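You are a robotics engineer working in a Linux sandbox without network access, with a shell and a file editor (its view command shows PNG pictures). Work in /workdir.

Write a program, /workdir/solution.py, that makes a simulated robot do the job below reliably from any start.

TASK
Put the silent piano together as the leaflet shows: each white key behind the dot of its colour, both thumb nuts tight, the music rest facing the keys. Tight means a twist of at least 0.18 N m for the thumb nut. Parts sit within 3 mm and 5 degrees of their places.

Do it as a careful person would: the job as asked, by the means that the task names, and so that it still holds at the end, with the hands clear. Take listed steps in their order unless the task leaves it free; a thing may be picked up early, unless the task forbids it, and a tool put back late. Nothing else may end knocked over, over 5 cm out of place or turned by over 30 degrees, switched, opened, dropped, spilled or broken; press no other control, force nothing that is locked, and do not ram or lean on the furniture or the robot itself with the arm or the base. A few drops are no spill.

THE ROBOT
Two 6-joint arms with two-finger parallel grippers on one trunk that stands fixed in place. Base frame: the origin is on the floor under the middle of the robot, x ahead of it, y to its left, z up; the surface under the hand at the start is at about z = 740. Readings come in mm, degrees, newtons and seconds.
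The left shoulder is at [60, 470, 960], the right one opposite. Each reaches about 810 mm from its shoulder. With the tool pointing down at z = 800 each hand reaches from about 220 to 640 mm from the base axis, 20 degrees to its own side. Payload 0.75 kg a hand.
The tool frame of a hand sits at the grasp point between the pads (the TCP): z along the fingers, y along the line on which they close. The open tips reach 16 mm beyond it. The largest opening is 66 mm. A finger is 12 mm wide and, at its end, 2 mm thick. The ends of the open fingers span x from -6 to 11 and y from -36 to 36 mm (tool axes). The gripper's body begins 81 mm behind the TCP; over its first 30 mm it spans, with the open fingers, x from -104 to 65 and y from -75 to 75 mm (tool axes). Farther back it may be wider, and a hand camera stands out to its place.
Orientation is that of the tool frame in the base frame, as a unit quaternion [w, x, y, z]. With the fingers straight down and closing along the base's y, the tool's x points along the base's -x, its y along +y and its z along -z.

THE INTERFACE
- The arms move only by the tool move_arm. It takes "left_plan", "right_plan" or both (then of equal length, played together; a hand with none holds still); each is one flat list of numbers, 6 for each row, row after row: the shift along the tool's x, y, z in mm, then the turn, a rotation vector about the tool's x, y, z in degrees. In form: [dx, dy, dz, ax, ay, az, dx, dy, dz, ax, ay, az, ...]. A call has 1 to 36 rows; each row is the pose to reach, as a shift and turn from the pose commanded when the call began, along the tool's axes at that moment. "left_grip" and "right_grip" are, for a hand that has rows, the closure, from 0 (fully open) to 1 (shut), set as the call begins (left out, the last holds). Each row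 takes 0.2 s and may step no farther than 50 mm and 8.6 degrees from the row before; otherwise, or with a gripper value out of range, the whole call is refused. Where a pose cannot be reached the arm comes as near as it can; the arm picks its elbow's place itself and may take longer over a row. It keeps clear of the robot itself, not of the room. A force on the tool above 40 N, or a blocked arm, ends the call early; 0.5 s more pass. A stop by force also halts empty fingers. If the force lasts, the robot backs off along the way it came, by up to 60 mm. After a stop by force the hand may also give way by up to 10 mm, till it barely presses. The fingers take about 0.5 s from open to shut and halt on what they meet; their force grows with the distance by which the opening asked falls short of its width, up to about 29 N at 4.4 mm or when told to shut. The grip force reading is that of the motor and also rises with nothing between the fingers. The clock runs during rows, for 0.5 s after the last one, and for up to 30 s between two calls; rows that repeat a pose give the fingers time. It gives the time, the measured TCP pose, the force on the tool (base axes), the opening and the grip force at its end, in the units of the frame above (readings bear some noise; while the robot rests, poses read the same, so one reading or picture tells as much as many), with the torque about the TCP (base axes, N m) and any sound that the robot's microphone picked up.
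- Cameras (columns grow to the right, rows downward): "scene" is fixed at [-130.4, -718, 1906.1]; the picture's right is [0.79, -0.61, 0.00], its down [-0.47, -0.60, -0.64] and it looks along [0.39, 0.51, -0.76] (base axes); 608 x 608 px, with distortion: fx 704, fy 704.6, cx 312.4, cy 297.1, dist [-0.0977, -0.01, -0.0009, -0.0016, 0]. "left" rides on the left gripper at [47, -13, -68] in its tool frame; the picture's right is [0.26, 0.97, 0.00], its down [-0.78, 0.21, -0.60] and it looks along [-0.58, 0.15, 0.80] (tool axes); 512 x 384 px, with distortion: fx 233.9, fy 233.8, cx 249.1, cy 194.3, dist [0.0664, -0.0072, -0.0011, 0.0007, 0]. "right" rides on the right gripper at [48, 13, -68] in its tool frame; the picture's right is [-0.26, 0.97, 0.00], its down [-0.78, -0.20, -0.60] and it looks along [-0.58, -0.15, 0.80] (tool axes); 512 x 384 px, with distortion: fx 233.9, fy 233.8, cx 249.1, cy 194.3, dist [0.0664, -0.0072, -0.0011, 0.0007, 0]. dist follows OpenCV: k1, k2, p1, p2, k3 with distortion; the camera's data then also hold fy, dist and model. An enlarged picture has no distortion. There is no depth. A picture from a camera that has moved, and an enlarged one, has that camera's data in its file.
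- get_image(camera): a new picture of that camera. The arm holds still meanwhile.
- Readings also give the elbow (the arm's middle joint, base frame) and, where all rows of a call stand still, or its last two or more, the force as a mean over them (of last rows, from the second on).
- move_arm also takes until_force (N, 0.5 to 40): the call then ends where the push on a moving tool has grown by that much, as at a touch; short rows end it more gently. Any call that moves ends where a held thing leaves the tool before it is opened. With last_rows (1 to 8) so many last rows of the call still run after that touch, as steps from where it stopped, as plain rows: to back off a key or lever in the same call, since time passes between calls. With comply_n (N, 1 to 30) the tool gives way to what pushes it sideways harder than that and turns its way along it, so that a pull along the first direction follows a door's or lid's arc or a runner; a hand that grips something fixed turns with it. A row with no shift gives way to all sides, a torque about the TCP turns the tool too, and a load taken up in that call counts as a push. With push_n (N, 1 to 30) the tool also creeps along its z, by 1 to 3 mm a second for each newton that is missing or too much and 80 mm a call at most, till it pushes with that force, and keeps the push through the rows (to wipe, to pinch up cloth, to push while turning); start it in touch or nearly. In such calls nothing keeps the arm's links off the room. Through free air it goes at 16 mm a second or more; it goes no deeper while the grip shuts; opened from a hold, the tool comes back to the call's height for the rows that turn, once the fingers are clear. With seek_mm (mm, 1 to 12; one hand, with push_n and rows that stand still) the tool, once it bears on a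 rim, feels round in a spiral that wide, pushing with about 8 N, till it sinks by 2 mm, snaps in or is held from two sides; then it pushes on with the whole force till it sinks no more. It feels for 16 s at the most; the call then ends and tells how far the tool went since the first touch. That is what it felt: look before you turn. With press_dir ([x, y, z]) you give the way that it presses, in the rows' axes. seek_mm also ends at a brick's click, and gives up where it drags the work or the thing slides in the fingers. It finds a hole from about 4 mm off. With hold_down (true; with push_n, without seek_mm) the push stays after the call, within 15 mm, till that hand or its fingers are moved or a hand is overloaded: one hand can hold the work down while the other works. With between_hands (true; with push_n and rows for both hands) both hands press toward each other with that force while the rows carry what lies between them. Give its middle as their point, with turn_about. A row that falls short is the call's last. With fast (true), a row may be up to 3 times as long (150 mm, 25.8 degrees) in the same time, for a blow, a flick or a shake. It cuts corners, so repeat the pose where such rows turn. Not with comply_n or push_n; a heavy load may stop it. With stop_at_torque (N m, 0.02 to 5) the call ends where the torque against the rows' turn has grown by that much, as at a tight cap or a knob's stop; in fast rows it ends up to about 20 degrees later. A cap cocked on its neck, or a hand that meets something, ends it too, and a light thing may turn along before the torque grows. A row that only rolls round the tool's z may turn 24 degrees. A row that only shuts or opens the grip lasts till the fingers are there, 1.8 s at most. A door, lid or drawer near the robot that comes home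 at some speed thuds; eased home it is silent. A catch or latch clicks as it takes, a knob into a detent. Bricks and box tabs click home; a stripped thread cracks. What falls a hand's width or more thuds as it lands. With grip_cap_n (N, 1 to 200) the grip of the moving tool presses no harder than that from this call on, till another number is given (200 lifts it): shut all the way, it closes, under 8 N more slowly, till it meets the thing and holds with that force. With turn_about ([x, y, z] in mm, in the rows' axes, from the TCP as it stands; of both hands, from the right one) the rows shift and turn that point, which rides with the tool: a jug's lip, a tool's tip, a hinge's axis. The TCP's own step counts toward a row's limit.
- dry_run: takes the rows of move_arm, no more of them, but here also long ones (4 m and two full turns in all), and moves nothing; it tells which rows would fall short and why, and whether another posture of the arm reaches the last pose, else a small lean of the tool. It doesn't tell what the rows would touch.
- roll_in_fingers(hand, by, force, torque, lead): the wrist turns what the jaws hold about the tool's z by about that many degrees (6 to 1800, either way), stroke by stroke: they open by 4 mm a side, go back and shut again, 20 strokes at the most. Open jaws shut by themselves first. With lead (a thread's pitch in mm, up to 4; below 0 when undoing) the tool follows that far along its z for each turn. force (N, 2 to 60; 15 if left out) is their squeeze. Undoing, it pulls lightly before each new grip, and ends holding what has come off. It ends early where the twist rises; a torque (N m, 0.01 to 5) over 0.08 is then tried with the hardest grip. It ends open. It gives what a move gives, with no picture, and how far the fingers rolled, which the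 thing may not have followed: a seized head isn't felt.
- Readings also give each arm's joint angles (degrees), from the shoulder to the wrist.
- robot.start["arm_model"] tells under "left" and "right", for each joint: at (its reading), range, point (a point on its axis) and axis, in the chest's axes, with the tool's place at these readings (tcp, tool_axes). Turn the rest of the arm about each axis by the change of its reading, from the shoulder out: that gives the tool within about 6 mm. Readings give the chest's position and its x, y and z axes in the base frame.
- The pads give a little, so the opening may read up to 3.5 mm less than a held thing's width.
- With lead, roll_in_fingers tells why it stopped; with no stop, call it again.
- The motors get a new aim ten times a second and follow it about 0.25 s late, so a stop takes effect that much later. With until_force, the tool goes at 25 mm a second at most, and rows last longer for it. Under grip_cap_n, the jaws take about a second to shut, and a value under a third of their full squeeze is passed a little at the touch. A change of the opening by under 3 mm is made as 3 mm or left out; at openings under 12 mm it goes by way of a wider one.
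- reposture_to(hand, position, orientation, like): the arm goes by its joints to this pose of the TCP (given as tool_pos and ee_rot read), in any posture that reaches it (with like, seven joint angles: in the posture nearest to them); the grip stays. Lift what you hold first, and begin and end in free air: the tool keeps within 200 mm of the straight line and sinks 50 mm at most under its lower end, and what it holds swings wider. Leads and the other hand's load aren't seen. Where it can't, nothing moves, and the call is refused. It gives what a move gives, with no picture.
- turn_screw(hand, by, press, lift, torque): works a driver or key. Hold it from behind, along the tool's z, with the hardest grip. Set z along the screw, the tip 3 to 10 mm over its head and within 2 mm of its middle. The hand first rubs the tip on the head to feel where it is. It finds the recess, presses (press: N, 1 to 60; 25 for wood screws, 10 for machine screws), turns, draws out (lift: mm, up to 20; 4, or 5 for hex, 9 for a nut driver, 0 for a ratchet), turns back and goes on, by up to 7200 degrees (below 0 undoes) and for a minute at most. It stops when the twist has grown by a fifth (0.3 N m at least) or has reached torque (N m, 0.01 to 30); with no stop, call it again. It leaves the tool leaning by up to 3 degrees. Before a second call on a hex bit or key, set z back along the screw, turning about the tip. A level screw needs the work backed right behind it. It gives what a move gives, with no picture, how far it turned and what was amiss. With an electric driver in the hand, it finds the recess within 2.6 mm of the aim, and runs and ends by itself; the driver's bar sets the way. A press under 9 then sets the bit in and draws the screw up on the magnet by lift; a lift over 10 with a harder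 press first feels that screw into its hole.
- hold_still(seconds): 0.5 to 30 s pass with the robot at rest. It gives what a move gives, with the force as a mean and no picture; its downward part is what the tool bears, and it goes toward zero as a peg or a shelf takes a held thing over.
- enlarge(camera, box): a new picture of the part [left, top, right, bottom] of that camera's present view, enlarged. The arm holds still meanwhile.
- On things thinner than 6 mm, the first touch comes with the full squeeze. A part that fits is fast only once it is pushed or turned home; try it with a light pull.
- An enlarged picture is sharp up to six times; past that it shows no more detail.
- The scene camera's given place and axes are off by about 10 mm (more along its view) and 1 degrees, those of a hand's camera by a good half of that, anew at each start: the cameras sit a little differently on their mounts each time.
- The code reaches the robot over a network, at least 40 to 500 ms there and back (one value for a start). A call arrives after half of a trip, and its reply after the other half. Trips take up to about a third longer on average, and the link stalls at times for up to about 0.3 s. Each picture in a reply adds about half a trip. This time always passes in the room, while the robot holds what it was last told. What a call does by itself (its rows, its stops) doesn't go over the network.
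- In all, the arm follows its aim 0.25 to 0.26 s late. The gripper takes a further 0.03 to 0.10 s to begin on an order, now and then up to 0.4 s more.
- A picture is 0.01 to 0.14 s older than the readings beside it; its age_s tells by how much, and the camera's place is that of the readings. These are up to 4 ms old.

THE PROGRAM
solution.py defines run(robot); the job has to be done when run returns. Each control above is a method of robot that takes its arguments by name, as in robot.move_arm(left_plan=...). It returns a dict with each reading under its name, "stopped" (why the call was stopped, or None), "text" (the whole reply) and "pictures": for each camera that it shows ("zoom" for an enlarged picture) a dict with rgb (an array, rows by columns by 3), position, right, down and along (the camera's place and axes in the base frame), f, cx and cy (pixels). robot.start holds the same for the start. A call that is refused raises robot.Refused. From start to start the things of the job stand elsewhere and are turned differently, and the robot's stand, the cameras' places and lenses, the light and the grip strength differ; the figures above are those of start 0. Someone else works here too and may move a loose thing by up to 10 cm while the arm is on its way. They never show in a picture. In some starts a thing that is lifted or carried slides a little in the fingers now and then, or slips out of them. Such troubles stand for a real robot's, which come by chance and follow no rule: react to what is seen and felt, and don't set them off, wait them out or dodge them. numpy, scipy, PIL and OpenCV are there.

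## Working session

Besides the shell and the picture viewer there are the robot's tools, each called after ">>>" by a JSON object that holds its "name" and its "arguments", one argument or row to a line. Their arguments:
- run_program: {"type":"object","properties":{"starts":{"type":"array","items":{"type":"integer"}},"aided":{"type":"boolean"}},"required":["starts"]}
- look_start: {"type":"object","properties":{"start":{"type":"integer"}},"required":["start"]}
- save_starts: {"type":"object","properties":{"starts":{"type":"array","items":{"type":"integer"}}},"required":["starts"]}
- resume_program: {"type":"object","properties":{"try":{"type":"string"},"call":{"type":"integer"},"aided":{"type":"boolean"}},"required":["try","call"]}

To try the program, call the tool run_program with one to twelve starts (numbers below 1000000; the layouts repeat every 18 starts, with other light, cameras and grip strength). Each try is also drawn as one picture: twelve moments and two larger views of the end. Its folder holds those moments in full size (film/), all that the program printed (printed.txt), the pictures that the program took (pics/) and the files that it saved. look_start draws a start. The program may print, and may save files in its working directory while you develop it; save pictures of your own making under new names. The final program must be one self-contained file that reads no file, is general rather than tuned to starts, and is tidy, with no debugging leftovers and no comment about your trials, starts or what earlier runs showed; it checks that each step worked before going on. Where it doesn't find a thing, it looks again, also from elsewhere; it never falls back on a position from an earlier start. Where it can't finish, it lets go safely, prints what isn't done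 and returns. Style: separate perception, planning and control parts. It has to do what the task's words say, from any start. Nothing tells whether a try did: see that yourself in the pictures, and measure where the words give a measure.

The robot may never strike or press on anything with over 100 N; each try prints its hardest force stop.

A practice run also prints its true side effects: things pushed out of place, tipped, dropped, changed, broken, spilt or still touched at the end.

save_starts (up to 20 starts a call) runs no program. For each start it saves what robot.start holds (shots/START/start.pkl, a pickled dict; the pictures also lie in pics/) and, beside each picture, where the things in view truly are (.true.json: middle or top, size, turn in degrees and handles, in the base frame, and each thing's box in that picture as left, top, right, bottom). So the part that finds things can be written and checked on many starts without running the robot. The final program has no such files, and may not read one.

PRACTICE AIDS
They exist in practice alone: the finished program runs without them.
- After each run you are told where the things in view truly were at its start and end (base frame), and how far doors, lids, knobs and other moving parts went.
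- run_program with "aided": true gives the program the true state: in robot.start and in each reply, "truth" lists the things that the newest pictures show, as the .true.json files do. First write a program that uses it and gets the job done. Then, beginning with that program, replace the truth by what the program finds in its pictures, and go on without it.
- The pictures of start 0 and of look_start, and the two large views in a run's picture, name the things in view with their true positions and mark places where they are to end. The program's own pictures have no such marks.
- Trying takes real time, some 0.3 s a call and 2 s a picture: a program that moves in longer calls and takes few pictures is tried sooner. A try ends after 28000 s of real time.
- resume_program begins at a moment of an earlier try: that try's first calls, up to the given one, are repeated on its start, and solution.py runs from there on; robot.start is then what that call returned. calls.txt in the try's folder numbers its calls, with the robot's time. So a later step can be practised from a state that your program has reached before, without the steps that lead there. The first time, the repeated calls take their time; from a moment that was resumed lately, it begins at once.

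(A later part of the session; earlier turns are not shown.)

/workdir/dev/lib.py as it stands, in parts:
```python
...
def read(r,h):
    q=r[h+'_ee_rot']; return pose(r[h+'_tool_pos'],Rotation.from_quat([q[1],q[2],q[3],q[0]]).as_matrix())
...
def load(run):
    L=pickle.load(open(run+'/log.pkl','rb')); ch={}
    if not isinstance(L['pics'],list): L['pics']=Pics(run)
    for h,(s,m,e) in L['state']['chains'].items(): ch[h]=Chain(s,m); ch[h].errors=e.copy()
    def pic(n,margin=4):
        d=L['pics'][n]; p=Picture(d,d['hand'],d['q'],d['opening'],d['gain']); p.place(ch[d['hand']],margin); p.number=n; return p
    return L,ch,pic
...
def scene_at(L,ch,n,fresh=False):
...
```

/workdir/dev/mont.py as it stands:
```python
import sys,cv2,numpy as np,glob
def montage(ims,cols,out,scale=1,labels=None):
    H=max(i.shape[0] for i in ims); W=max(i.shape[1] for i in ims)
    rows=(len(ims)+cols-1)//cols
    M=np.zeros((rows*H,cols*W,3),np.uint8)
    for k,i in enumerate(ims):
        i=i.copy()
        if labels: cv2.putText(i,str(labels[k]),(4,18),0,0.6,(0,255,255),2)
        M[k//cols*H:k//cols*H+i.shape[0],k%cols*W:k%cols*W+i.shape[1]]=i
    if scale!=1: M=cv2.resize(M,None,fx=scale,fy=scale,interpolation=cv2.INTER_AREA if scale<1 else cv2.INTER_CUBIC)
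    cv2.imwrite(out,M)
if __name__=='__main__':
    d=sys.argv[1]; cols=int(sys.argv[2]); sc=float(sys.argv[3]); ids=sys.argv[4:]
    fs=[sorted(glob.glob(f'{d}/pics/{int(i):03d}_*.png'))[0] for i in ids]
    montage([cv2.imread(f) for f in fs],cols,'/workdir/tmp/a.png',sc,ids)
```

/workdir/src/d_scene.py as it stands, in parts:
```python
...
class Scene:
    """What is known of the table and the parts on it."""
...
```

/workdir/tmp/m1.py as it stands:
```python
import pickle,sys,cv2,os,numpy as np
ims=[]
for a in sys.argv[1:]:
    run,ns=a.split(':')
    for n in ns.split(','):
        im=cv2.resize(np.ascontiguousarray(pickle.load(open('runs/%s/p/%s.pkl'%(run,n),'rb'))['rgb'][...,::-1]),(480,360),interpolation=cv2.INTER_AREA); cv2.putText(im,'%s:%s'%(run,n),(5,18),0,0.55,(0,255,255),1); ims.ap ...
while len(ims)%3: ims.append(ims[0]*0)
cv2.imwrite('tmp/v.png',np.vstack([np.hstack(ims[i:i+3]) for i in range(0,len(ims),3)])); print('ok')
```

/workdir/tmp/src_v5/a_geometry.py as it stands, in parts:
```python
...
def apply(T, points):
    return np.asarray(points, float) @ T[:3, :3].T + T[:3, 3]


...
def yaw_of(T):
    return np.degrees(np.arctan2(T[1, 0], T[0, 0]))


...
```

View /workdir/tmp/v.png

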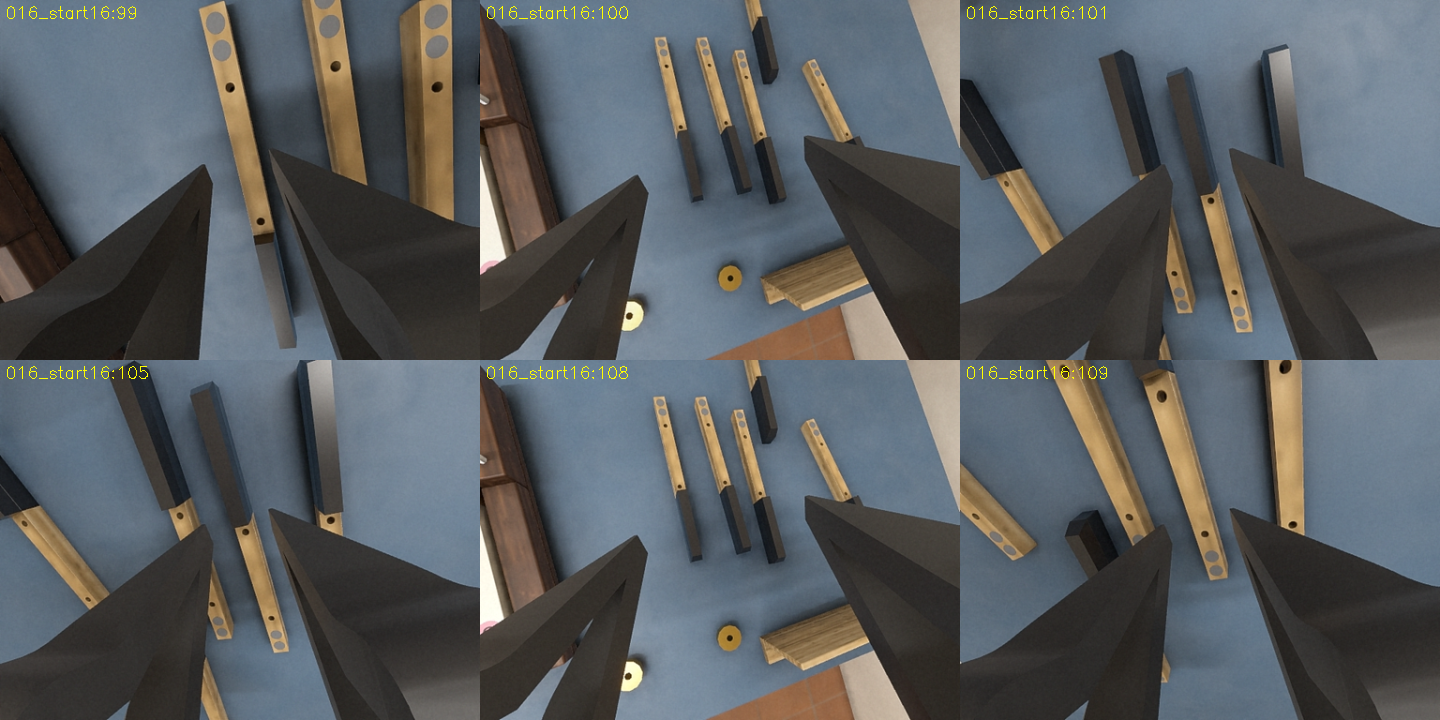

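```bash
cd /workdir; python3 - <<'E'
exec(open('/workdir/dev/lib.py').read())
L,ch,pic=load('runs/016_start16')
t=L['start']['truth']; print([(x['centre'],x['yaw']) for x in t if 'black' in x['name']])
for n in (98,99,100):
    sc=scene_at(L,ch,n)
    print(n,[None if p.pose is None else (apply(p.pose,p.shape.middle).round(1),round(yaw_of(p.pose))) for p in sc.parts if p.kind=='black'])
prev=None
for n in L['pics'].ids[:100]:
    t=L['pics'][n]['truth']; c=[(x['centre'],x['yaw']) for x in t if 'black' in x['name']]
    if c!=prev: print(n,c)
    prev=c
E
grep -n "look\|SURV" runs/016_start16/notes.txt | head -20 | cut -c1-400; cat src/c_fit.py
```

```text
[([542.0, -418.0, 753.0], -90.0), ([539.0, -471.0, 753.0], -88.0), ([519.0, -511.0, 753.0], -90.0), ([673.0, -551.0, 753.0], -93.0), ([499.0, -629.0, 753.0], -79.0)]
98 [(array([ 540.7, -427.4,  753. ]), -91), (array([ 540.6, -427.4,  753. ]), -91), (array([ 536.8, -479.9,  753. ]), -89), (array([ 516.6, -520.2,  753. ]), -91), (array([ 670. , -562.6,  753. ]), -94)]
99 [(array([ 540.7, -427.4,  753. ]), -91), (array([ 540.6, -427.4,  753. ]), -91), (array([ 536.8, -479.9,  753. ]), -89), (array([ 516.6, -520.2,  753. ]), -91), (array([ 670. , -562.6,  753. ]), -94)]
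100 [(array([ 540.7, -427.4,  753. ]), -91), None, (array([ 536.8, -479.9,  753. ]), -89), (array([ 516.6, -520.2,  753. ]), -91), (array([ 670. , -562.6,  753. ]), -94)]
0 [([542.0, -418.0, 753.0], -90.0), ([539.0, -471.0, 753.0], -88.0), ([519.0, -511.0, 753.0], -90.0), ([673.0, -551.0, 753.0], -93.0), ([499.0, -629.0, 753.0], -79.0)]
3:[10 19] look left pic 2 doubt 5.00 missing 18
4:[12 23] look left pic 3 doubt 4.95 missing 16
5:[15 35] look left pic 4 doubt 3.39 missing 11
6:[17 40] look left pic 5 doubt 2.29 missing 11
7:[20 53] look left pic 6 doubt 1.60 missing 7
8:[22 59] look left pic 7 doubt 1.43 missing 7
9:[24 63] look left pic 8 doubt 1.01 missing 6
10:[26 67] look left pic 9 doubt 0.92 missing 6
11:[28 71] look left pic 10 doubt 0.74 missing 6
12:[30 76] look left pic 11 doubt 0.73 missing 6
13:[32 81] look left pic 12 doubt 0.59 missing 6
14:[36 97] look right pic 13 doubt 3.98 missing 6
15:[39 108] look right pic 14 doubt 2.38 missing 6
16:[41 117] look right pic 15 doubt 1.33 missing ['teal ', 'black', 'black', 'music']
17:[43 122] look right pic 16 doubt 0.72 missing ['teal ', 'black']
18:[45 128] look right pic 17 doubt 0.53 missing ['teal ', 'black']
19:[47 133] look right pic 18 doubt 0.49 missing ['teal ', 'black']
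20:[50 140] look left pic 19 doubt 0.55 missing ['teal ', 'black']
21:[52 144] look left pic 20 doubt 0.52 missing ['black']
22:[55 155] look right pic 21 doubt 0.49 missing []


# ======================================================================
# Perception: pictures, and finding a shape in one
# ======================================================================

def tone(rgb):
    """Colour as two log ratios and a log brightness, each scaled by how much it tells."""
    logs = np.log(np.maximum(rgb, 0) + np.float32(10))
    r, g, b = logs[..., 0], logs[..., 1], logs[..., 2]
    return np.stack([(r - b) * 0.8, (2 * g - r - b) * 0.7, (r + g + b) * 0.2], axis=-1)


def table_colour(rgb):
    """The colour of the lit table top in a raw picture, or None if little of it shows."""
    pixels = cv2.blur(np.asarray(rgb, np.float32), (5, 5))[::4, ::4].reshape(-1, 3)
    tones = tone(pixels)
    pixels = pixels[(tones[:, 0] < -0.1) & (np.abs(tones[:, 1]) < 0.15) & (tones[:, 2] > 2.5)]
    if len(pixels) < 600:
        return None
    return np.median(pixels[pixels.sum(1) >= np.percentile(pixels.sum(1), 40)], axis=0)


class Picture:
    """An undistorted picture from a hand's camera; `pose` takes camera axes to the base frame."""

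    LOOKS = {TABLE: [COLOURS[TABLE] * k for k in (0.55, 0.8, 1.1)],
             IVORY: [COLOURS[IVORY] * k for k in (0.8, 1.05)],
             WOOD: [COLOURS[WOOD] * k for k in (0.6, 0.8, 1.05)],
             EBONY: [COLOURS[EBONY] * k for k in (0.45, 0.8, 1.3, 2.0)],
             WALNUT: [COLOURS[WALNUT] * k for k in (0.6, 0.85, 1.1)] + [(122, 108, 98)],
             FELT: [COLOURS[FELT] * k for k in (0.75, 1.05)],
             BRASS: [(95, 78, 32), (135, 112, 48), (185, 155, 70), (225, 205, 125), (235, 225, 170)]}

    def __init__(self, data, hand, q, opening, gain):
        self.hand, self.q, self.opening = hand, q, opening
        self.rgb = np.asarray(data["rgb"], np.float32) * np.float32(gain)
        self.smooth = cv2.GaussianBlur(self.rgb, (0, 0), 0.8)
        self.f = float(data["f"])
        self.centre = np.array([data["cx"], data["cy"]], float)
        self.height, self.width = self.rgb.shape[:2]
        self.pose = self.blind = self._odds = None

    def place(self, chain, margin):
        """Take the camera's pose from the arm's kinematics and blank out the fingers."""
        self.pose = chain.camera(self.q)
        mask = np.zeros((self.height, self.width), np.uint8)
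        for corners in finger_corners(self.opening) + carriage_corners(self.opening):
            pixels = self.project(apply(inverse(chain.camera_in_tool()), corners))
            cv2.fillConvexPoly(mask, cv2.convexHull(np.clip(pixels, -9000, 9000).astype(np.int32)), 1)
        self.blind = cv2.dilate(mask, np.ones((2 * margin + 1,) * 2, np.uint8)) > 0
        self._odds = None

    def odds(self):
        """For each material a map of how much a pixel looks like it: +1 to -1, and 0 where hidden."""
        if self._odds is None:
            tones = tone(self.smooth)
            a, b, c = np.moveaxis(tones, 2, 0).copy()
            squares = [np.min([(a - x) ** 2 + (b - y) ** 2 + (c - z) ** 2 for x, y, z in tone(np.float32(looks))], axis=0)
                       for looks in self.LOOKS.values()]
            self._odds = np.clip(1.9 - 10 * np.sqrt(squares), -1, 1) * ~self.blind
            self._odds[:, [0, -1]] = self._odds[:, :, [0, -1]] = 0
        return self._odds

    def table_only(self):
        """A light copy that only tells where the table shows."""
        light = copy(self)
        light.rgb, light.smooth, light._odds = None, None, np.float16(self.odds()[:TABLE + 1])
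        return light

    def news(self, bodies):
        """A copy in which what known bodies explain counts for little, and in which they count as table."""
        pixels = grid(np.arange(0.5, self.height, 2), np.arange(0.5, self.width, 2))[:, ::-1]
        expected = np.uint8(cast(bodies, self.pose[:3, 3], self.rays(pixels))[1]).reshape(self.height // 2, -1)
        expected = expected.repeat(2, 0).repeat(2, 1)
        news = copy(self)
        news._odds = odds = self.odds().copy()
        odds[TABLE] = np.take_along_axis(odds, np.minimum(expected, BRASS)[None], 0)[0] * (expected <= BRASS)
        for material in range(IVORY, BRASS + 1):
            known = cv2.dilate(np.uint8(expected == material), np.ones((3, 3), np.uint8)) > 0
            odds[material, known] = np.minimum(odds[material, known], 0.25)
        return news

    def project(self, points):
        """Pixels of points given in the camera's axes."""
        return points[..., :2] / np.maximum(points[..., 2:], 1e-3) * self.f + self.centre

    def pixels_of(self, points):
        return self.project(apply(inverse(self.pose), points))

    def rays(self, pixels):
        """Directions in the base frame, scaled to unit depth."""
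        flat = (pixels - self.centre) / self.f
        return np.concatenate([flat, np.ones_like(flat[..., :1])], axis=-1) @ self.pose[:3, :3].T

    def cells(self, pixels):
        """Row and column of the nearest pixel in the picture."""
        return (np.clip(pixels[..., 1] + 0.5, 0, self.height - 1).astype(np.intp),
                np.clip(pixels[..., 0] + 0.5, 0, self.width - 1).astype(np.intp))

    def shows(self, pixels, border=2):
        v, u = self.cells(pixels)
        return (u >= border) & (v >= border) & (u < self.width - border) & (v < self.height - border) & ~self.blind[v, u]

    def sample(self, pixels):
        pixels = pixels.astype(np.float32)
        return cv2.remap(self.smooth, pixels[..., 0], pixels[..., 1], cv2.INTER_LINEAR, borderMode=cv2.BORDER_REPLICATE)


def cast(bodies, origin, directions):
    """First hit of rays on (shape, pose) bodies: depth, material, upward part of the normal, body."""
    count = len(directions)
    depth, material = np.full(count, np.inf), np.full(count, TABLE)
    upward, owner = np.ones(count), np.full(count, -1)
    for index, (shape, T) in enumerate(bodies):
        o, d = apply(inverse(T), origin), directions @ T[:3, :3]
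        near, far = slabs(o - shape.middle, d.T, shape.extent)
        rays = np.nonzero((near.max(0) < far.min(0)) & (far.min(0) > 0) & (near.max(0) < depth))[0]
        d = d[rays].T
        for solid in shape.solids if len(rays) else ():
            so, sd = apply(solid.from_part, o), solid.from_part[:3, :3] @ d
            near, far = slabs(so, sd, solid.half)
            if solid.round:
                a, b = np.maximum((sd[:2] ** 2).sum(0), 1e-18), so[:2] @ sd[:2]
                root = np.sqrt(np.maximum(b * b - a * (so[:2] @ so[:2] - solid.half[0] ** 2), 0))
                near[:2], far[:2] = (-b - root) / a, (-b + root) / a
            enter = near.max(0)
            hit = np.nonzero((enter < far.min(0)) & (enter > 0) & (enter < depth[rays]))[0]
            if len(hit):
                face, which = near[:, hit].argmax(0), rays[hit]
                depth[which], material[which], owner[which] = enter[hit], solid.material, index
                upward[which] = (T[2, :3] @ solid.frame[:3, :3])[face] * -np.sign(sd[face, hit])
    return depth, material, upward, owner


def slabs(origin, directions, half):
    """Where rays enter and leave the three slabs of a box."""
    inverted = 1 / np.where(np.abs(directions) < 1e-9, 1e-9, directions)
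    a, b = (-half - origin)[:, None] * inverted, (half - origin)[:, None] * inverted
    return np.minimum(a, b), np.maximum(a, b)


class Template:
    """Spots on top of a shape and on the table around it, each with the material it should show."""

    COUNT = 240

    def __init__(self, shape):
        step = np.clip(shape.extent[:2].min() / 50, 1.0, 2.5)
        xs, ys = (np.arange(shape.low[i] - 12, shape.high[i] + 12, step) for i in (0, 1))
        plan, sky = grid(xs, ys), 1e4
        depth, material, _, _ = cast([(shape, np.eye(4))], sky * UP, np.c_[plan / sky, -np.ones(len(plan))])
        height = np.where(material == TABLE, 0.6 * min(shape.high[2], 15.0), sky - depth)
        labels, rng = material.reshape(len(xs), len(ys)), np.random.default_rng(0)
        tops = np.float32(height * (material != UNKNOWN)).reshape(labels.shape)
        in_the_open = cv2.dilate(tops, np.ones((2 * round(7 / step) + 1,) * 2, np.uint8)).ravel() < height + 8
        pools = {}
        for kind in range(BRASS + 1):
            inside = cv2.distanceTransform((labels == kind).astype(np.uint8), cv2.DIST_L2, 3).ravel() * step
            pool = np.nonzero((inside > 6) & (inside < 10) if kind == TABLE else (inside > 3) & in_the_open)[0]
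            if len(pool) * step ** 2 > 40:
                pools[kind] = pool
        self.materials = np.resize(list(pools), self.COUNT).astype(np.int32)
        wall = (height > 80) & (material == WOOD)
        if wall.any():
            pools[WOOD] = np.r_[pools[WOOD], np.repeat(np.nonzero(wall)[0], 8)]
        chosen = np.array([rng.choice(pools[kind]) for kind in self.materials])
        levels = height[chosen] * np.where(wall[chosen], rng.uniform(0.1, 0.95, self.COUNT), 1.0)
        self.points = np.c_[plan[chosen], levels].astype(np.float32)
        self.around_origin = [kind for kind, pool in pools.items() if np.linalg.norm(plan[pool], axis=1).min() < 22]
        self.step = np.clip(shape.extent[:2].min() / 4, 3.0, 8.0)
        self.turns = np.stack([turn("z", yaw) for yaw in range(0, 360, 3 if shape.extent.max() > 30 else 360)])

    def score(self, picture, poses, count=COUNT):
        """How well the first `count` spots agree with the picture, for each pose."""
        lens = np.c_[[picture.f, 0, 0], [0, picture.f, 0], np.r_[picture.centre + 0.5, 1]] @ inverse(picture.pose)[:3]
        spots = np.c_[self.points[:count], np.ones(count, np.float32)].T
        u, v, depth = np.tensordot(lens, poses, (1, -2)).astype(np.float32) @ spots
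        scale = 1 / np.maximum(depth, 1)
        rows = np.clip(v * scale, 0, picture.height - 1).astype(np.int32) + picture.height * self.materials[:count]
        return picture.odds().take(rows * picture.width + np.clip(u * scale, 0, picture.width - 1).astype(np.int32)).mean(-1)

    def support(self, picture, T):
        """For each of the shape's own materials, the share of its spots in view and how well they agree."""
        pixels = picture.pixels_of(apply(T, self.points))
        shown, odds = picture.shows(pixels), picture.odds()[(self.materials, *picture.cells(pixels))]
        groups = [self.materials == kind for kind in set(self.materials) - {TABLE}]
        return (np.array([shown[group].mean() for group in groups]),
                min((odds[shown & group].mean() for group in groups if (shown & group).sum() > 9), default=0.0))

    def polish(self, picture, T, spread, rounds=7):
        """Climb to the best pose within `spread` by sampling ever closer around the best samples."""
        rng, mean, scatter = np.random.default_rng(0), np.zeros(6), 1.5 * spread
        stiffness = np.linalg.inv(spread + 1e-6 * np.eye(6))
        for _ in range(rounds):
            moves = rng.multivariate_normal(mean, scatter, 300, check_valid="ignore")
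            scores = self.score(picture, T @ from_vector(moves)) - 0.002 * ((moves @ stiffness) * moves).sum(1)
            best = moves[np.argsort(-scores)[:30]]
            mean, scatter = best.mean(0), np.cov(best.T) + 0.1 * scatter
        return T @ from_vector(mean)

    def on_table(self, picture, wanted):
        """Batches of all poses on the table, at places for which `wanted` holds and that show the right colours."""
        xs, ys = np.arange(170, 860, self.step), np.arange(-760, 760, self.step)
        places = grid(xs, ys, [TABLE_Z])
        odds = picture.odds()[(slice(None), *picture.cells(picture.pixels_of(places + 14 * UP)))]
        likely, near = np.ones(len(places), bool), np.ones((int(40 / self.step) | 1,) * 2, np.uint8)
        for kind in self.around_origin:
            likely &= cv2.dilate((odds[kind] > 0.3).reshape(len(xs), len(ys)).astype(np.uint8), near).ravel() > 0
        places = places[likely][wanted(places[likely])]
        for start in range(0, len(places), 100):
            yield (self.turns + pose(places[start:start + 100])[:, None] - np.eye(4)).reshape(-1, 4, 4)

    def candidates(self, picture, batches, limit):
        """The best distinct poses among some batches of them."""
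        def best(poses):
            return poses[np.argsort(-self.score(picture, poses, 48))[:1500]]

        poses = np.zeros((0, 4, 4))
        for batch in batches:
            poses = np.concatenate([poses if len(poses) < 5000 else best(poses), batch[self.score(picture, batch, 15) > 0.1]])
        poses = best(poses)
        scores, found = self.score(picture, poses), []
        while len(found) < limit and len(poses) and scores.max() > 0.18:
            best = poses[scores.argmax()]
            found.append(best)
            apart = np.linalg.norm(poses[:, :3, 3] - best[:3, 3], axis=1) > 20
            scores[~apart & (poses[:, :3, 0] @ best[:3, 0] > 0)] = -1
        return found


class Edges:
    """The points of one body's edges that a picture should show, with the colours on both sides."""

    def __init__(self, picture, shape, T, others):
        to_camera = inverse(picture.pose) @ T
        points = apply(to_camera, shape.points)
        pixels = picture.project(points)
        along = picture.project(points + 0.05 * shape.tangents @ to_camera[:3, :3].T) - pixels
        normals = unit(along[:, ::-1] * [1, -1])
        scale = picture.f / np.maximum(points[:, 2], 1.0)
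        keep = (np.arange(len(points)) % 2 == 0) | (scale > 1.8)
        keep &= (points[:, 2] > 20) & picture.shows(pixels + 3 * normals) & picture.shows(pixels - 3 * normals)
        ids = np.nonzero(keep & (np.linalg.norm(along, axis=1) > 0.02 * scale) & (shape.sizes * scale > 5))[0]
        probes = pixels[ids, None] + np.array([-2.5, -0.4, 0.4, 2.5])[:, None] * normals[ids, None]
        hits = cast([(shape, T)] + others, picture.pose[:3, 3], picture.rays(probes).reshape(-1, 3))
        depth, material, upward, owner = (values.reshape(-1, 4) for values in hits)
        ahead, slack = points[ids, 2, None] - depth[:, 1:3], 0.5 + 3.0 / scale[ids, None]
        seen = (ahead < slack).all(1) & ((np.abs(ahead) < slack) & (owner[:, 1:3] == 0)).any(1)
        colours = COLOURS[material] * (0.5 + 0.5 * np.clip(upward, 0, 1))[..., None]
        for shiny in (EBONY, BRASS):
            tops = (material == shiny) & (upward > 0.8) & (owner == 0)
            if tops[:, ::3].sum() > 8:
                colours[tops] = np.median(picture.smooth[picture.cells(probes[:, ::3][tops[:, ::3]])], axis=0)
        steps = np.linalg.norm(np.diff(tone(colours), axis=1), axis=2)
        plain = np.maximum(steps[:, 0], steps[:, 2]) < 0.45 * steps[:, 1]
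        across = unit(np.cross(shape.tangents[ids], shape.points[ids] - inverse(to_camera)[:3, 3]))
        jut = (shape.outward[ids] * across).sum(1)
        good = seen & plain & (steps[:, 1] > 0.2) & (material != UNKNOWN).all(1) & (material[:, 1:3] != EBONY).any(1)
        crease, sharp = material[:, 1] == material[:, 2], shape.bevels[ids] < 0.7
        good &= np.where(crease, sharp & (scale[ids] < 1.5), sharp | (np.abs(jut) >= 1))
        inset = across * (np.sign(jut) * np.maximum(np.abs(jut) - 1, 0) * shape.bevels[ids])[:, None]
        self.picture, self.ids = picture, ids[good]
        self.points, self.normals = shape.points[self.ids] - inset[good], normals[self.ids]
        self.colours, self.across = colours[good][:, 1:3], across[good]
        self.slack = np.clip(shape.plays[self.ids] * scale[self.ids], 1.0, 7.0)
        self.found = self.targets = None

    def weights(self):
        """How much each channel of tone counts: hue tells little in the dark, and brightness little in shadows."""
        hue = np.clip((self.colours.mean(2).min(1) - 15) / 50, 0.1, 1.0)
        hue_step = hue * np.linalg.norm(np.diff(tone(self.colours), axis=1)[:, 0, :2], axis=1)
        return np.c_[hue, hue, np.maximum(1 / (1 + (hue_step / 0.4) ** 2), 0.4)]

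    def search(self, T, reach):
        """Find each point's edge within `reach` pixels, or a little more than its slack, of where the pose puts it."""
        picture, side = self.picture, 4
        pixels = picture.pixels_of(apply(T, self.points))
        reach = np.maximum(reach, 1.5 * self.slack)[:, None]
        steps = np.arange(-round(2 * reach.max()) - side, round(2 * reach.max()) + side + 1) * 0.5
        probes = pixels[:, None] + steps[:, None] * self.normals[:, None]
        profile = picture.sample(probes)
        weights = self.weights()[:, None]
        tones, wanted = tone(profile) * weights, tone(self.colours) * weights
        before, after, step = tones[:, :-2 * side], tones[:, 2 * side:], wanted[:, 1] - wanted[:, 0]
        amount = ((after - before) * step[:, None]).sum(2) / (step ** 2).sum(1)[:, None]
        likeness = (unit(after - before) * unit(step)[:, None]).sum(2)
        oddness = np.minimum(np.linalg.norm(before - wanted[:, :1], axis=2), 1.0) \
            + np.minimum(np.linalg.norm(after - wanted[:, 1:], axis=2), 1.0)
        slope = ((profile[:, side + 1:-side + 1] - profile[:, side - 1:-side - 1])
                 * unit(profile[:, 2 * side:] - profile[:, :-2 * side])).sum(2)
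        peak = np.zeros_like(slope, bool)
        peak[:, 1:-1] = (slope[:, 1:-1] >= slope[:, :-2]) & (slope[:, 1:-1] > slope[:, 2:]) & (slope[:, 1:-1] > 1.5)
        shown = picture.shows(probes, 1)
        usable = peak & (amount > 0.3) & (likeness > 0.6) & shown[:, :-2 * side] & shown[:, 2 * side:]
        usable &= np.abs(steps[side:-side]) < reach
        score = np.minimum(amount, 1.0) - 0.7 * oddness - 0.4 * np.abs(steps[side:-side]) / reach
        best = np.clip(np.where(usable, score, -9).argmax(1), 1, slope.shape[1] - 2)
        rows = np.arange(len(best))
        a, b, c = slope[rows, best - 1], slope[rows, best], slope[rows, best + 1]
        offset = steps[best + side] + 0.25 * (a - c) / np.minimum(a - 2 * b + c, -1e-6)
        self.found = usable[rows, best]
        self.targets = (pixels + offset[:, None] * self.normals)[self.found]

    def misses(self, T):
        """How far (pixels) each found edge lies from where the pose puts it, and how that changes with it."""
        to_camera = inverse(self.picture.pose) @ T
        points, normals = self.points[self.found], self.normals[self.found]
        seen = apply(to_camera, points)
        misses = ((self.picture.project(seen) - self.targets) * normals).sum(1)
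        slopes = np.c_[normals, -(normals * seen[:, :2]).sum(1) / seen[:, 2]] * self.picture.f / seen[:, 2:]
        slopes = slopes @ to_camera[:3, :3]
        return misses, np.c_[slopes, np.cross(points, slopes) * np.radians(1)]


class Fit:
    """A shape moved from a guess onto its edges in a picture, as far as `spread` lets it."""

    def __init__(self, picture, shape, guess, spread, others, start=None, reaches=(5.0, 3.0, 1.5)):
        self.pose, self.spread = guess if start is None else start, spread
        self.share, self.count, self.pinned, self.prior = 0.0, 0, False, 1.0
        stiffness = np.linalg.inv(spread)
        for reach in reaches:
            self.edges = Edges(picture, shape, self.pose, others)
            if len(self.edges.ids) < 10:
                return
            self.edges.search(self.pose, reach)
            slack = self.edges.slack[self.edges.found]
            for width in np.geomspace(reach / 2, max(reach / 5, 0.5), 5):
                misses, slopes = self.edges.misses(self.pose)
                weights = 0.5 / slack ** 2 / (1 + (misses / np.maximum(width, slack / 2)) ** 2) ** 1.5
                self.information, self.gradient = slopes.T @ (slopes * weights[:, None]), slopes.T @ (weights * misses)
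                self.spread = np.linalg.inv(self.information + stiffness)
                step = -self.spread @ (self.gradient + stiffness @ to_vector(inverse(guess) @ self.pose))
                self.pose = self.pose @ from_vector(step)
                self.gradient = self.gradient + self.information @ step
        on_edge = np.zeros(len(self.edges.ids), bool)
        on_edge[self.edges.found] = np.abs(misses) < slack
        groups = [on_edge[np.abs(self.edges.across[:, axis]) > 0.5] for axis in np.argsort(np.abs(self.pose[2, :3]))[:2]]
        self.count, self.pinned = int(on_edge.sum()), min(group.sum() for group in groups) >= 5
        self.share = min([on_edge.mean()] + [group.mean() + 0.15 for group in groups if len(group) >= 8])

    def merit(self):
        return self.count * self.share * self.prior

    def doubt(self):
        """The standard deviation (mm) of the place, sideways."""
        return np.sqrt(np.linalg.eigvalsh(self.spread[:2, :2])[-1])


def dot_colour(picture, T):
    """Which dot a white key at about this pose carries; None if its head doesn't show."""
    pixels = picture.pixels_of(apply(T, grid(np.arange(-10.0, 11), DOT_Y + np.arange(-8.0, 9), [KEY_HEIGHT])))
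    if not picture.shows(pixels).all():
        return None
    tones = tone(picture.smooth[picture.cells(pixels)])
    hues = tones[:, :2] - np.median(tones[tones[:, 2] >= np.percentile(tones[:, 2], 85), :2], axis=0)
    hues = hues[(np.linalg.norm(hues, axis=1) > 0.09) & (np.linalg.norm(tones - tone(COLOURS[TABLE]), axis=1) > 0.1)]
    if len(hues) < 60:
        return None
    votes = np.bincount((unit(hues) @ unit(tone(COLOURS[DOT:])[:, :2]).T).argmax(1), minlength=8)
    return int(votes.argmax()) if votes.max() > 0.5 * len(hues) else None
```

```bash
cd /workdir; awk -F'[][ ]' '$2>=325 && $2<=385' runs/016_start17/notes.txt | grep -v "grip " | cut -c1-170 | head -70; python3 - <<'E'
exec(open('/workdir/dev/lib.py').read())
L,ch,pic=load('runs/016_start17')
prev=None
for n in L['pics'].ids[:150]:
    t=L['pics'][n]['truth']; c=[(x['centre'],x['yaw'],x.get('tilt')) for x in t if 'black' in x['name']]
    if c!=prev: print(n,[x for x in c if not prev or x not in prev])
    prev=c
E
```

```text
[325 638]   confirm black key pic 107 [ 0.36  0.33 -0.34 -0.06  0.04 -0.13] 175/1.00
[326 641]   ease [-0.93  0.74 -0.26 -0.05  0.16  0.09] dq [ 0.11 -0.02  0.07 -0.03  0.13  0.03] [-1  1  1 -1 -1  1]
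[329 643]   hold pic 108 [ 0.21  0.23 -0.03  0.7  -0.12 -0.02] 82/0.90
[329 643] INSERT black key [23.5 20.  23.5] lift 8.6 q [  43.   61.   45.  -18.   56. -131.]
[331 648]   hold pic 109 [-0. -0.  0. -0. -0.  0.] 16/0.50 24/0.65 24/0.67 23/0.64 24/0.65 24/0.65 24/0.65 23/0.64 15/0.23
[331 648]   offsets [-2.55 -0.91 36.27 -2.64 -0.91 36.38]
[332 652]   ease [ 0.54  0.51  1.59 -0.08 -0.19  0.07] dq [ 0.05  0.03 -0.33 -0.16  0.21 -0.04] [-1  1  1 -1 -1  1]
[333 652]   hold pic 110 [-0.02  1.23 -0.38  0.38  0.03 -0.03] 513/0.86 27/0.75 34/0.85 35/0.88 34/0.85 35/0.88 35/0.88 34/0.85 34/0.85 34/0.85
[333 652]   offsets [-0.51  1.77 22.92 -0.61  1.76 23.6 ]
[334 656]   ease [-0.2   0.3  -0.45 -0.09 -0.12 -0.07] dq [ 0.09  0.05  0.01 -0.22 -0.04  0.24] [-1  1  1 -1 -1  1]
[335 656]   hold pic 111 [ 0.    0.03 -0.04  0.08  0.01  0.01] 457/0.94 35/0.88 33/0.85 34/0.87 34/0.87 32/0.82 34/0.87 32/0.82 33/0.85 34/0.87
[335 656]   offsets [-0.21  0.03 21.34 -0.23  0.03 21.57]
[337 658]   hold pic 112 [ 0.  0.  0. -0.  0.  0.] 436/0.95 18/0.78 18/0.75 18/0.75 18/0.75 17/0.71 18/0.78 17/0.68 18/0.78 18/0.78
[337 658]   lowered [-0.01  0.72  8.21  0.05  0.72  8.52]
[340 662]   above_seat pic 113 -0.34561991859072805 [-0.19  0.1  -0.35 -0.16  0.1  -0.84] 539/0.86 44/0.98 44/0.98 44/0.98
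[340 662] FETCH black key right 0,-40,10/12 yaw90 cost 1.8 at [ 500.3  -319.84] 
[342 666] TROUBLE in confirm the black key isn't where it was
[345 672]   find_again black key pic 115 (array([ 500., -455.,  740.]), array([ 0., -0.,  1.])) 0/0.00 0/0.00 0/0.00 0/0.00 0/0.00 0/0.00 0/0.00 0/0.00 0/0.00 0/0.00 192/
[345 672]   find_again black key pic 115 (array([ 489., -449.,  760.]), array([ 0.07, -0.08,  0.99])) 57/0.38 38/0.18 64/0.53 179/0.94 46/0.26 60/0.38 9/0.07 39/0.45 38/0
[345 672] look right pic 115 doubt 0.43 missing []
[345 672] FETCH black key right 0,-28,15/18 yaw-90 rescue[0. 0. 1.] cost 0.1 at [ 488.78 -449.37] 
[347 688]   confirm black key pic 116 [ 2.57 -1.95 -0.28 -0.07  0.01  0.15] 65/0.55 93/0.52 22/0.15 56/0.47 19/0.15
[348 691]   ease [ 0.23  0.78  1.27  0.09  0.55 -0.01] dq [ 0.03  0.26 -0.66  0.16  0.93 -0.11] [-1  1  1 -1 -1  1]
[350 693] TROUBLE in fetch the fingers didn't close on the black key
[351 695] FETCH black key right 0,22,5/18 yaw-90 rescue[0. 0. 1.] cost 0.1 at [ 487.03 -452.09] 
[353 697]   confirm black key pic 117 [-0.33  3.65  1.12 -1.01  0.1  -0.12] 81/0.43 85/0.72 28/0.15 95/0.70 28/0.19
[354 700]   ease [-1.36 -0.61 -0.35 -0.06  0.53  0.04] dq [-0.04  0.17 -0.12 -0.05  0.47 -0.09] [-1  1  1 -1 -1  1]
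[356 702] TROUBLE in fetch the fingers didn't close on the black key
[357 704] FETCH black key right 0,-28,14/0 yaw-90 rescue[0. 0. 1.] cost 0.1 at [ 490.71 -451.39] 
[359 706]   confirm black key pic 118 [ -1.29  -1.31  21.48   1.35 177.82  -7.25] 49/0.42 58/0.30 27/0.22 58/0.80 48/0.37
[359 706] TROUBLE in fetch the black key has moved
[360 708] FETCH black key right 0,-28,11/18 yaw-90 rescue[ 0. -0. -1.] cost 1.0 at [ 491.25 -448.57] 
[362 712]   confirm black key pic 119 [ 0.9   3.96 -2.51  1.8  -1.61  0.45] 49/0.15 81/0.27 43/0.15 64/0.63 27/0.15
[363 716]   ease [-0.06 -0.31  1.13 -0.12  0.   -0.05] dq [-0.   -0.12  0.01 -0.08  0.14  0.09] [-1  1  1 -1 -1  1]
[365 718] TROUBLE in fetch the fingers didn't close on the black key
[366 719] FETCH black key right 0,-28,12/0 yaw-90 rescue[ 0. -0. -1.] cost 1.0 at [ 495.5  -447.19] 
[368 723]   confirm black key pic 120 [  -1.79    3.01   29.04   -1.57 -178.13   10.58] 55/0.68 148/0.85 52/0.53 55/0.48 42/0.15
[368 723] TROUBLE in fetch the black key has moved
[369 725] FETCH black key right 0,22,4/0 yaw-90 rescue[0. 0. 1.] cost 0.1 at [ 492.84 -453.06] 
[371 726]   confirm black key pic 121 [ 0.17  3.69 -4.24 -0.03  2.    0.16] 83/0.64 125/0.80 75/0.62 73/0.86 72/0.52
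[372 730]   ease [ 1.08  1.28  0.28  0.24 -0.21 -0.02] dq [ 0.05  0.01 -0.12  0.26 -0.12 -0.09] [-1  1  1 -1 -1  1]
[375 732]   hold pic 122 [-1.44  1.37 -3.8   2.19 -0.95 -0.55] 9/0.14 52/0.80 19/0.30 52/0.80 41/0.65 52/0.80 52/0.80 19/0.25 49/0.75
[375 732] SET DOWN black key [ 459. -336.]
[380 743]   confirm black key pic 123 [ 1.97  2.04 -0.11 -0.06 -0.02  0.69] 121/0.96
[380 743] FETCH black key right 0,38,12/38 yaw90 cost 0.7 at [ 453.44 -337.27] 
[383 751]   confirm black key pic 124 [ 0.15  0.15 -0.01  0.04  0.04  0.19] 178/0.76 179/0.76 176/0.75 179/0.76 99/0.60 92/0.49 114/0.75 110/0.75 51/0.24 57/0.35
[384 755]   ease [-0.28 -1.4   0.24 -0.42  0.28 -0.06] dq [-0.07  0.17 -0.15 -0.19  0.45 -0.  ] [-1  1 -1 -1 -1  1]
0 [([521.0, -312.0, 753.0], -88.0, 0), ([587.0, -362.0, 753.0], -85.0, 0), ([561.0, -405.0, 753.0], -88.0, 0), ([521.0, -447.0, 753.0], -84.0, 0), ([553.0, -531.0, 753.0], -97.0, 0)]
100 [([521.0, -312.0, 768.0], -87.0, 0)]
101 [([566.0, -104.0, 812.0], -88.0, 0)]
102 [([569.0, -104.0, 799.0], -89.0, 0)]
103 [([568.0, -102.0, 799.0], -88.0, 0)]
104 [([569.0, -102.0, 801.0], -88.0, 1)]
105 [([568.0, -103.0, 787.0], -88.0, 1)]
106 [([568.0, -103.0, 777.0], -88.0, 0)]
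108 [([587.0, -361.0, 765.0], -85.0, 0)]
109 [([567.0, -73.0, 813.0], -88.0, 0)]
110 [([568.0, -75.0, 801.0], -88.0, 0)]
111 [([566.0, -76.0, 799.0], -88.0, 1)]
112 [([567.0, -76.0, 786.0], -88.0, 0)]
113 [([567.0, -76.0, 777.0], -88.0, 0)]
122 [([519.0, -445.0, 786.0], -84.0, 5)]
123 [([455.0, -342.0, 753.0], 152.0, 0)]
125 [([455.0, -343.0, 767.0], 152.0, 1)]
126 [([565.0, -48.0, 811.0], -88.0, 1)]
127 [([567.0, -49.0, 800.0], -88.0, 1)]
128 [([566.0, -49.0, 785.0], -88.0, 1)]
129 [([566.0, -49.0, 777.0], -88.0, 0)]
131 [([560.0, -405.0, 767.0], -88.0, 0)]
132 [([558.0, -362.0, 753.0], -119.0, 0)]
134 [([558.0, -363.0, 768.0], -118.0, 0)]
135 [([563.0, -8.0, 808.0], -88.0, 2)]
136 [([565.0, -7.0, 799.0], -88.0, 1)]
137 [([565.0, -8.0, 785.0], -88.0, 1)]
138 [([565.0, -7.0, 777.0], -89.0, 0)]
142 [([553.0, -532.0, 769.0], -97.0, 0)]
143 [([552.0, -423.0, 753.0], -149.0, 0)]
145 [([553.0, -423.0, 767.0], -148.0, 0)]
146 [([562.0, 23.0, 810.0], -88.0, 1)]
147 [([564.0, 21.0, 798.0], -88.0, 1)]
148 [([564.0, 20.0, 785.0], -88.0, 1)]
149 [([564.0, 20.0, 777.0], -88.0, 0)]
```

```bash
cd /workdir; cat > tmp/s1.py <<'E'
exec(open('/workdir/dev/lib.py').read())
sc=Scene({})
for run in sys.argv[1:]:
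    L=pickle.load(open(run+'/log.pkl','rb')); S=L.get('surveyed')
    if S is None: continue
    S=S[1] if isinstance(S,tuple) else S
    P=[(p,r[1]) for p,r in zip(sc.parts,S['parts'])]
    out=[]
    for i,(a,A) in enumerate(P):
        if A is None: out.append('missing '+a.name); continue
        for b,B in P[:i]:
            if B is not None and a.kind==b.kind and np.linalg.norm(apply(A,a.shape.middle)-apply(B,b.shape.middle))<15: out.append('twin %s %s'%(a.name,A[:2,3].round()))
    err=[]
    for t in L['start'].get('truth') or []:
        if t['name'] in ('key bed',): continue
        d=min(np.linalg.norm(apply(A,a.shape.middle)[:2]-t['centre'][:2]) for a,A in P if A is not None)
        if 'key' in t['name'] or 'rest' in t['name']: err.append(d)
    print(run,out,np.round(err).astype(int))
E
python3 tmp/s1.py runs/016_start* runs/015_start*
```

```text
runs/016_start0 ['twin black key [ 527. -265.]'] [ 3  4  3  5  3  5  5  3  5  4 91  3  3  3  4]
runs/016_start10 ['twin black key [ 430. -506.]'] [ 1  1  2  1  1  1  1  1  1  1 49  1  1  2  1]
runs/016_start12 [] [4 2 3 2 4 2 1 4 2 3 1 3 4 5 1]
runs/016_start13 ['twin black key [ 504. -447.]'] [ 9  6  8  7  8  7  7  8  6  7 80  7  9  8  6]
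runs/016_start14 [] [5 3 3 3 3 3 3 5 3 3 3 3 3 3 3]
runs/016_start15 [] [3 2 3 3 2 3 2 3 3 3 3 3 2 2 3]
runs/016_start16 ['twin black key [ 528. -427.]'] [ 14   9  11   9  13  10  10  16  12   9 110  13  12  10   6]
runs/016_start17 ['twin black key [ 500. -320.]', 'twin black key [ 500. -320.]', 'twin black key [ 500. -320.]'] [  7  11   8  11   8  11  12   8  46  10 119   7   7   5  10]
runs/016_start3 [] [5 5 5 6 5 6 6 5 7 6 8 4 5 4 6]
runs/016_start6 [] [9 6 8 7 9 6 7 9 6 6 6 8 8 9 5]
runs/016_start8 [] [1 1 1 1 0 1 1 1 1 1 1 1 0 1 1]
runs/016_start9 [] [5 3 4 3 4 3 2 5 2 4 3 4 5 4 2]
```

```bash
cd /workdir; awk -F'[][ ]' '$2>=370 && $2<=465' runs/016_start0/notes.txt | grep -v "grip " | cut -c1-200 | head -70
```

```text
[370 843]   confirm black key pic 120 [-1.11 -0.03 -0.06  0.01 -0.07 -0.22] 266/0.81 266/0.81 259/0.83 266/0.81 108/0.19 72/0.38 180/0.66 164/0.57 98/0.22 91/0.37
[371 847]   ease [ 0.98 -1.05  1.47 -0.38 -0.05 -0.11] dq [ 0.1  -0.07 -0.07 -0.27 -0.19  0.38] [ 1  1 -1 -1 -1  1]
[374 850]   hold pic 121 [ 0.19  0.75 -0.43  0.87 -0.03 -0.28] 132/0.87 132/0.87 130/0.86 131/0.87 133/0.88 69/0.22 132/0.87 103/0.61 71/0.19
[374 850] INSERT black key [-3.36 20.   23.5 ] lift 6.7 q [-50.  51.  64.  23.  54. 115.]
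[376 862] move_arm stopped in row 19 (left hand): the held thing left the tool; the commanded pose is now the measured one ['stopped in row 19 (left hand): the held thing left the tool; the commanded 
[376 862] TROUBLE in insert the left arm was stopped in row 19 (left hand): the held thing left the tool; the commanded pose is now the measured one
[381 869]   find_again black key pic 122 (array([450.,  58., 777.]), array([ 0.08, -0.07,  0.99])) 3/0.05 0/0.00 50/0.91 15/0.32 0/0.00 0/0.00 19/0.24 14/0.25 9/0.15 0/0.00 49/0.54 19/0.23 0/0.00 0/0.
[381 869] look left pic 122 doubt 0.45 missing []
[381 869] FETCH black key left 0,-62,15/18 yaw90 rescue[0. 0. 1.] cost 0.1 at [449.95  58.08] 
[383 879]   confirm black key pic 123 [ -1.38   0.31  22.08   1.06 178.67  -5.93] 55/0.58 58/0.82 12/0.09 88/0.68 16/0.15
[383 879] TROUBLE in fetch the black key has moved
[384 882] FETCH black key left 0,-62,11/18 yaw90 rescue[ 0. -0. -1.] cost 1.2 at [451.46  61.47] 
[386 885]   confirm black key pic 124 [ 0.78  1.04  1.15 -0.51 -1.17  0.55] 55/0.57 52/0.82 49/0.32 81/0.63 7/0.09
[387 889]   ease [-0.15 -0.11  1.29  0.04  0.19 -0.03] dq [ 0.03 -0.07 -0.19 -0.24  0.38  0.24] [-1  1  1  1 -1 -1]
[389 892] TROUBLE in fetch the fingers didn't close on the black key
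[390 894] FETCH black key left 0,-28,11/18 yaw90 rescue[ 0. -0. -1.] cost 1.2 at [452.26  62.19] 
[392 897]   confirm black key pic 125 [ 0.26  3.12  2.88 -0.29  0.2  -0.18] 54/0.65 46/0.98 9/0.14 85/0.72 42/0.56
[393 901]   ease [-0.52 -1.52  0.6  -0.27 -0.09 -0.11] dq [-0.11 -0.06  0.01 -0.11 -0.22  0.04] [-1  1  1  1 -1 -1]
[396 904]   hold pic 126 [ 0. -0.  0. -0. -0.  0.] 12/0.15 35/0.62 35/0.62 26/0.45 6/0.18 35/0.62 35/0.62 29/0.41 35/0.62
[396 904] HAND OVER black key
[399 916]   hold pic 127 [ 1.96  0.27  1.33 -1.15 -0.42  0.71] 10/0.16 59/0.61 59/0.61 59/0.61 51/0.36 59/0.61 59/0.61 54/0.41 59/0.61
[403 928]   offered pic 128 [0. 0. 0. 0. 0. 0.] 61/0.30 48/0.17
[404 931]   ease [-7.46 -0.09 -0.53  1.13  0.4   0.96] dq [ 0.39  0.22  0.75  0.96  1.94 -0.96] [ 1  1 -1  1 -1 -1]
[405 934]   ease [-6.18  0.28 -0.19  1.09  0.32  0.63] dq [ 0.41  0.2   0.66  1.29  1.64 -1.15] [ 1  1 -1  1 -1 -1]
[406 936]   ease [-4.35  0.44  1.79  1.11 -0.31  0.8 ] dq [ 0.19  0.09  0.36  0.68  1.5  -1.19] [ 1  1 -1  1 -1 -1]
[410 943] TROUBLE in hand_over the fingers didn't close on the black key
[411 944] HAND OVER black key
[414 951]   hold pic 129 [ 1.09  0.32  1.92 -4.47  0.1  -2.96] 12/0.12 47/0.49 58/0.63 48/0.51 32/0.25 45/0.47 59/0.64 23/0.26 49/0.52
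[415 959] move_arm stopped in row 34 (right hand): the arm was blocked (hand on something outside); the commanded pose is now the measured one ['the right wrist leant on something, up to 44 N', 'harde
[415 959] TROUBLE in hand_over the right arm was stopped in row 34 (right hand): the arm was blocked (hand on something outside); the commanded pose is now the measured one
[418 963] HAND OVER black key
[421 972]   hold pic 130 [ 0.11 -0.01  0.08 -0.04 -0.01  0.03] 64/0.69 63/0.68 64/0.69 63/0.68 53/0.55 63/0.68 63/0.68 64/0.69 63/0.68
[425 985]   offered pic 131 [0. 0. 0. 0. 0. 0.] 44/0.20 51/0.20
[426 989]   ease [ 3.29  2.59  8.12  1.32 -0.46  0.12] dq [-0.32 -0.16 -0.75 -0.17  0.65 -0.03] [ 1  1 -1  1 -1 -1]
[427 991]   ease [ 2.41  1.43  6.85  1.03 -0.45  0.12] dq [-0.27 -0.28 -0.43 -0.19  0.51 -0.08] [ 1  1 -1  1 -1 -1]
[428 994]   ease [1.88 0.46 4.7  0.55 0.04 0.05] dq [-0.27 -0.29 -0.25 -0.44  0.24  0.52] [ 1  1 -1  1 -1 -1]
[432 1000] TROUBLE in hand_over the fingers didn't close on the black key
[434 1003] HAND OVER black key
[434 1003] SET DOWN black key [455.    62.27]
[436 1012] move_arm stopped in row 11 (left hand): the held thing left the tool; the commanded pose is now the measured one ['heard: thud', 'hardest press of base, trunk or arm so far: 44 N', 'stops s
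[436 1012] TROUBLE in set_down the left arm was stopped in row 11 (left hand): the held thing left the tool; the commanded pose is now the measured one
[440 1022]   find_again black key pic 132 None 48/0.28 32/0.19 54/0.25 26/0.12 69/0.40 53/0.15 127/0.63 82/0.39 57/0.33 25/0.14 56/0.27 37/0.15 35/0.23 29/0.21 97/0.54 30/0.15 47/0.22 126/0.62 34/0.17
[440 1022] look left pic 132 doubt 0.45 missing ['black']
[442 1036]   find_again black key pic 133 None 31/0.15 28/0.22 27/0.19 20/0.15 53/0.40 34/0.30 82/0.58 68/0.15 41/0.35 15/0.12 30/0.19 23/0.16 28/0.23 12/0.11 23/0.16 19/0.14 28/0.20 78/0.55 39/0.28 2
[442 1036] look left pic 133 doubt 0.45 missing ['black']
[444 1048]   find_again black key pic 134 (array([292., -24., 771.]), array([ 0.98, -0.21,  0.04])) 50/0.42 49/0.15 59/0.38 74/0.15 82/0.69 47/0.15 132/0.84 94/0.15 64/0.47 57/0.15 72/0.88 75/0.52 74/
[444 1048] look left pic 134 doubt 0.45 missing []
[444 1048] FETCH black key left -1,22,8/18 yaw72 rescue[ 1. -0.  0.] cost 0.8 at [291.92 -24.44] 
[447 1066]   confirm black key pic 135 [-2.28  0.83  0.48  0.48 12.01 -1.32] 94/0.44 88/0.23 166/0.81 136/0.60 40/0.18
[447 1066] TROUBLE in fetch the black key has moved
[448 1068] FETCH black key right -1,22,8/18 yaw72 rescue[ 1. -0.  0.] cost 0.9 at [291.34 -24.75] 
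[451 1078]   confirm black key pic 136 [-0.35 -0.86 -0.15 -0.27  0.01  0.37] 111/0.92 96/0.39 112/0.91 86/0.42 41/0.22
[452 1082]   ease [-1.74  2.58 -2.3   0.63  0.29 -0.29] dq [ 0.07  0.21  0.06  0.66 -0.68 -0.01] [-1  1  1  1 -1 -1]
[453 1084]   ease [-4.65  3.86 -1.67  0.62  0.95 -0.37] dq [ 0.19  0.36 -0.27  1.27 -0.18  0.01] [-1  1  1 -1 -1 -1]
[454 1087]   ease [-3.45  3.85  0.04  0.49  0.71 -0.45] dq [ 0.17  0.29 -0.52  1.    0.11  0.23] [-1  1  1 -1 -1 -1]
[457 1090]   hold pic 137 [-0.49 -0.31 -0.25 -0.26  0.03  0.22] 94/0.90
[457 1090] HAND OVER black key
[459 1097]   hold pic 138 [-0.09 -0.14 -0.05 -0.02  0.01 -0.03] 71/0.62 72/0.62 72/0.62 71/0.62 71/0.62 72/0.62 71/0.62 72/0.62 71/0.62
[462 1104]   offered pic 139 [-1.86 -0.54 -0.25 -0.24 -0.09  0.33] 108/0.84 108/0.84
[463 1108]   ease [-0.99  1.62 -2.11  0.24  0.32  0.3 ] dq [-0.   -0.1   0.55 -0.15 -0.22 -0.11] [-1  1 -1  1 -1 -1]
[464 1110]   ease [ 0.11  1.33 -1.16  0.14  0.5   0.43] dq [ 0.1  -0.03  0.27 -0.11 -0.02 -0.39] [-1  1 -1  1  1 -1]
```

```bash
cd /workdir; python3 - <<'E'
exec(open('/workdir/dev/lib.py').read())
L,ch,pic=load('runs/016_start0')
prev=None
for n in L['pics'].ids[118:145]:
    t=L['pics'][n]['truth']; c=[(x['centre'],x['yaw'],x.get('tilt')) for x in t if 'black' in x['name']]
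    if c!=prev and prev: print(n,[x for x in c if not prev or x not in prev])
    prev=c
E
python3 tmp/m1.py 016_start0:122,123,125,126,128,135
```

```text
121 [([265.0, -96.0, 764.0], -175.0, 1)]
122 [([465.0, 58.0, 777.0], -84.0, 0)]
126 [([469.0, 62.0, 797.0], -86.0, 14)]
127 [([290.0, 75.0, 928.0], -62.0, 103)]
128 [([291.0, 75.0, 928.0], -63.0, 104)]
129 [([277.0, -33.0, 910.0], 94.0, 77)]
130 [([291.0, 79.0, 919.0], -62.0, 106)]
131 [([291.0, 80.0, 917.0], -62.0, 106)]
132 [([271.0, -32.0, 769.0], 96.0, 75)]
137 [([274.0, -34.0, 802.0], 97.0, 75)]
138 [([293.0, -98.0, 849.0], -70.0, 44)]
139 [([291.0, -99.0, 848.0], -70.0, 44)]
140 [([291.0, -100.0, 846.0], -70.0, 44)]
141 [([338.0, 229.0, 753.0], -60.0, 0)]
143 [([337.0, 231.0, 768.0], -60.0, 0)]
144 [([463.0, 59.0, 810.0], -85.0, 0)]
145 [([466.0, 59.0, 798.0], -85.0, 1)]
ok
```

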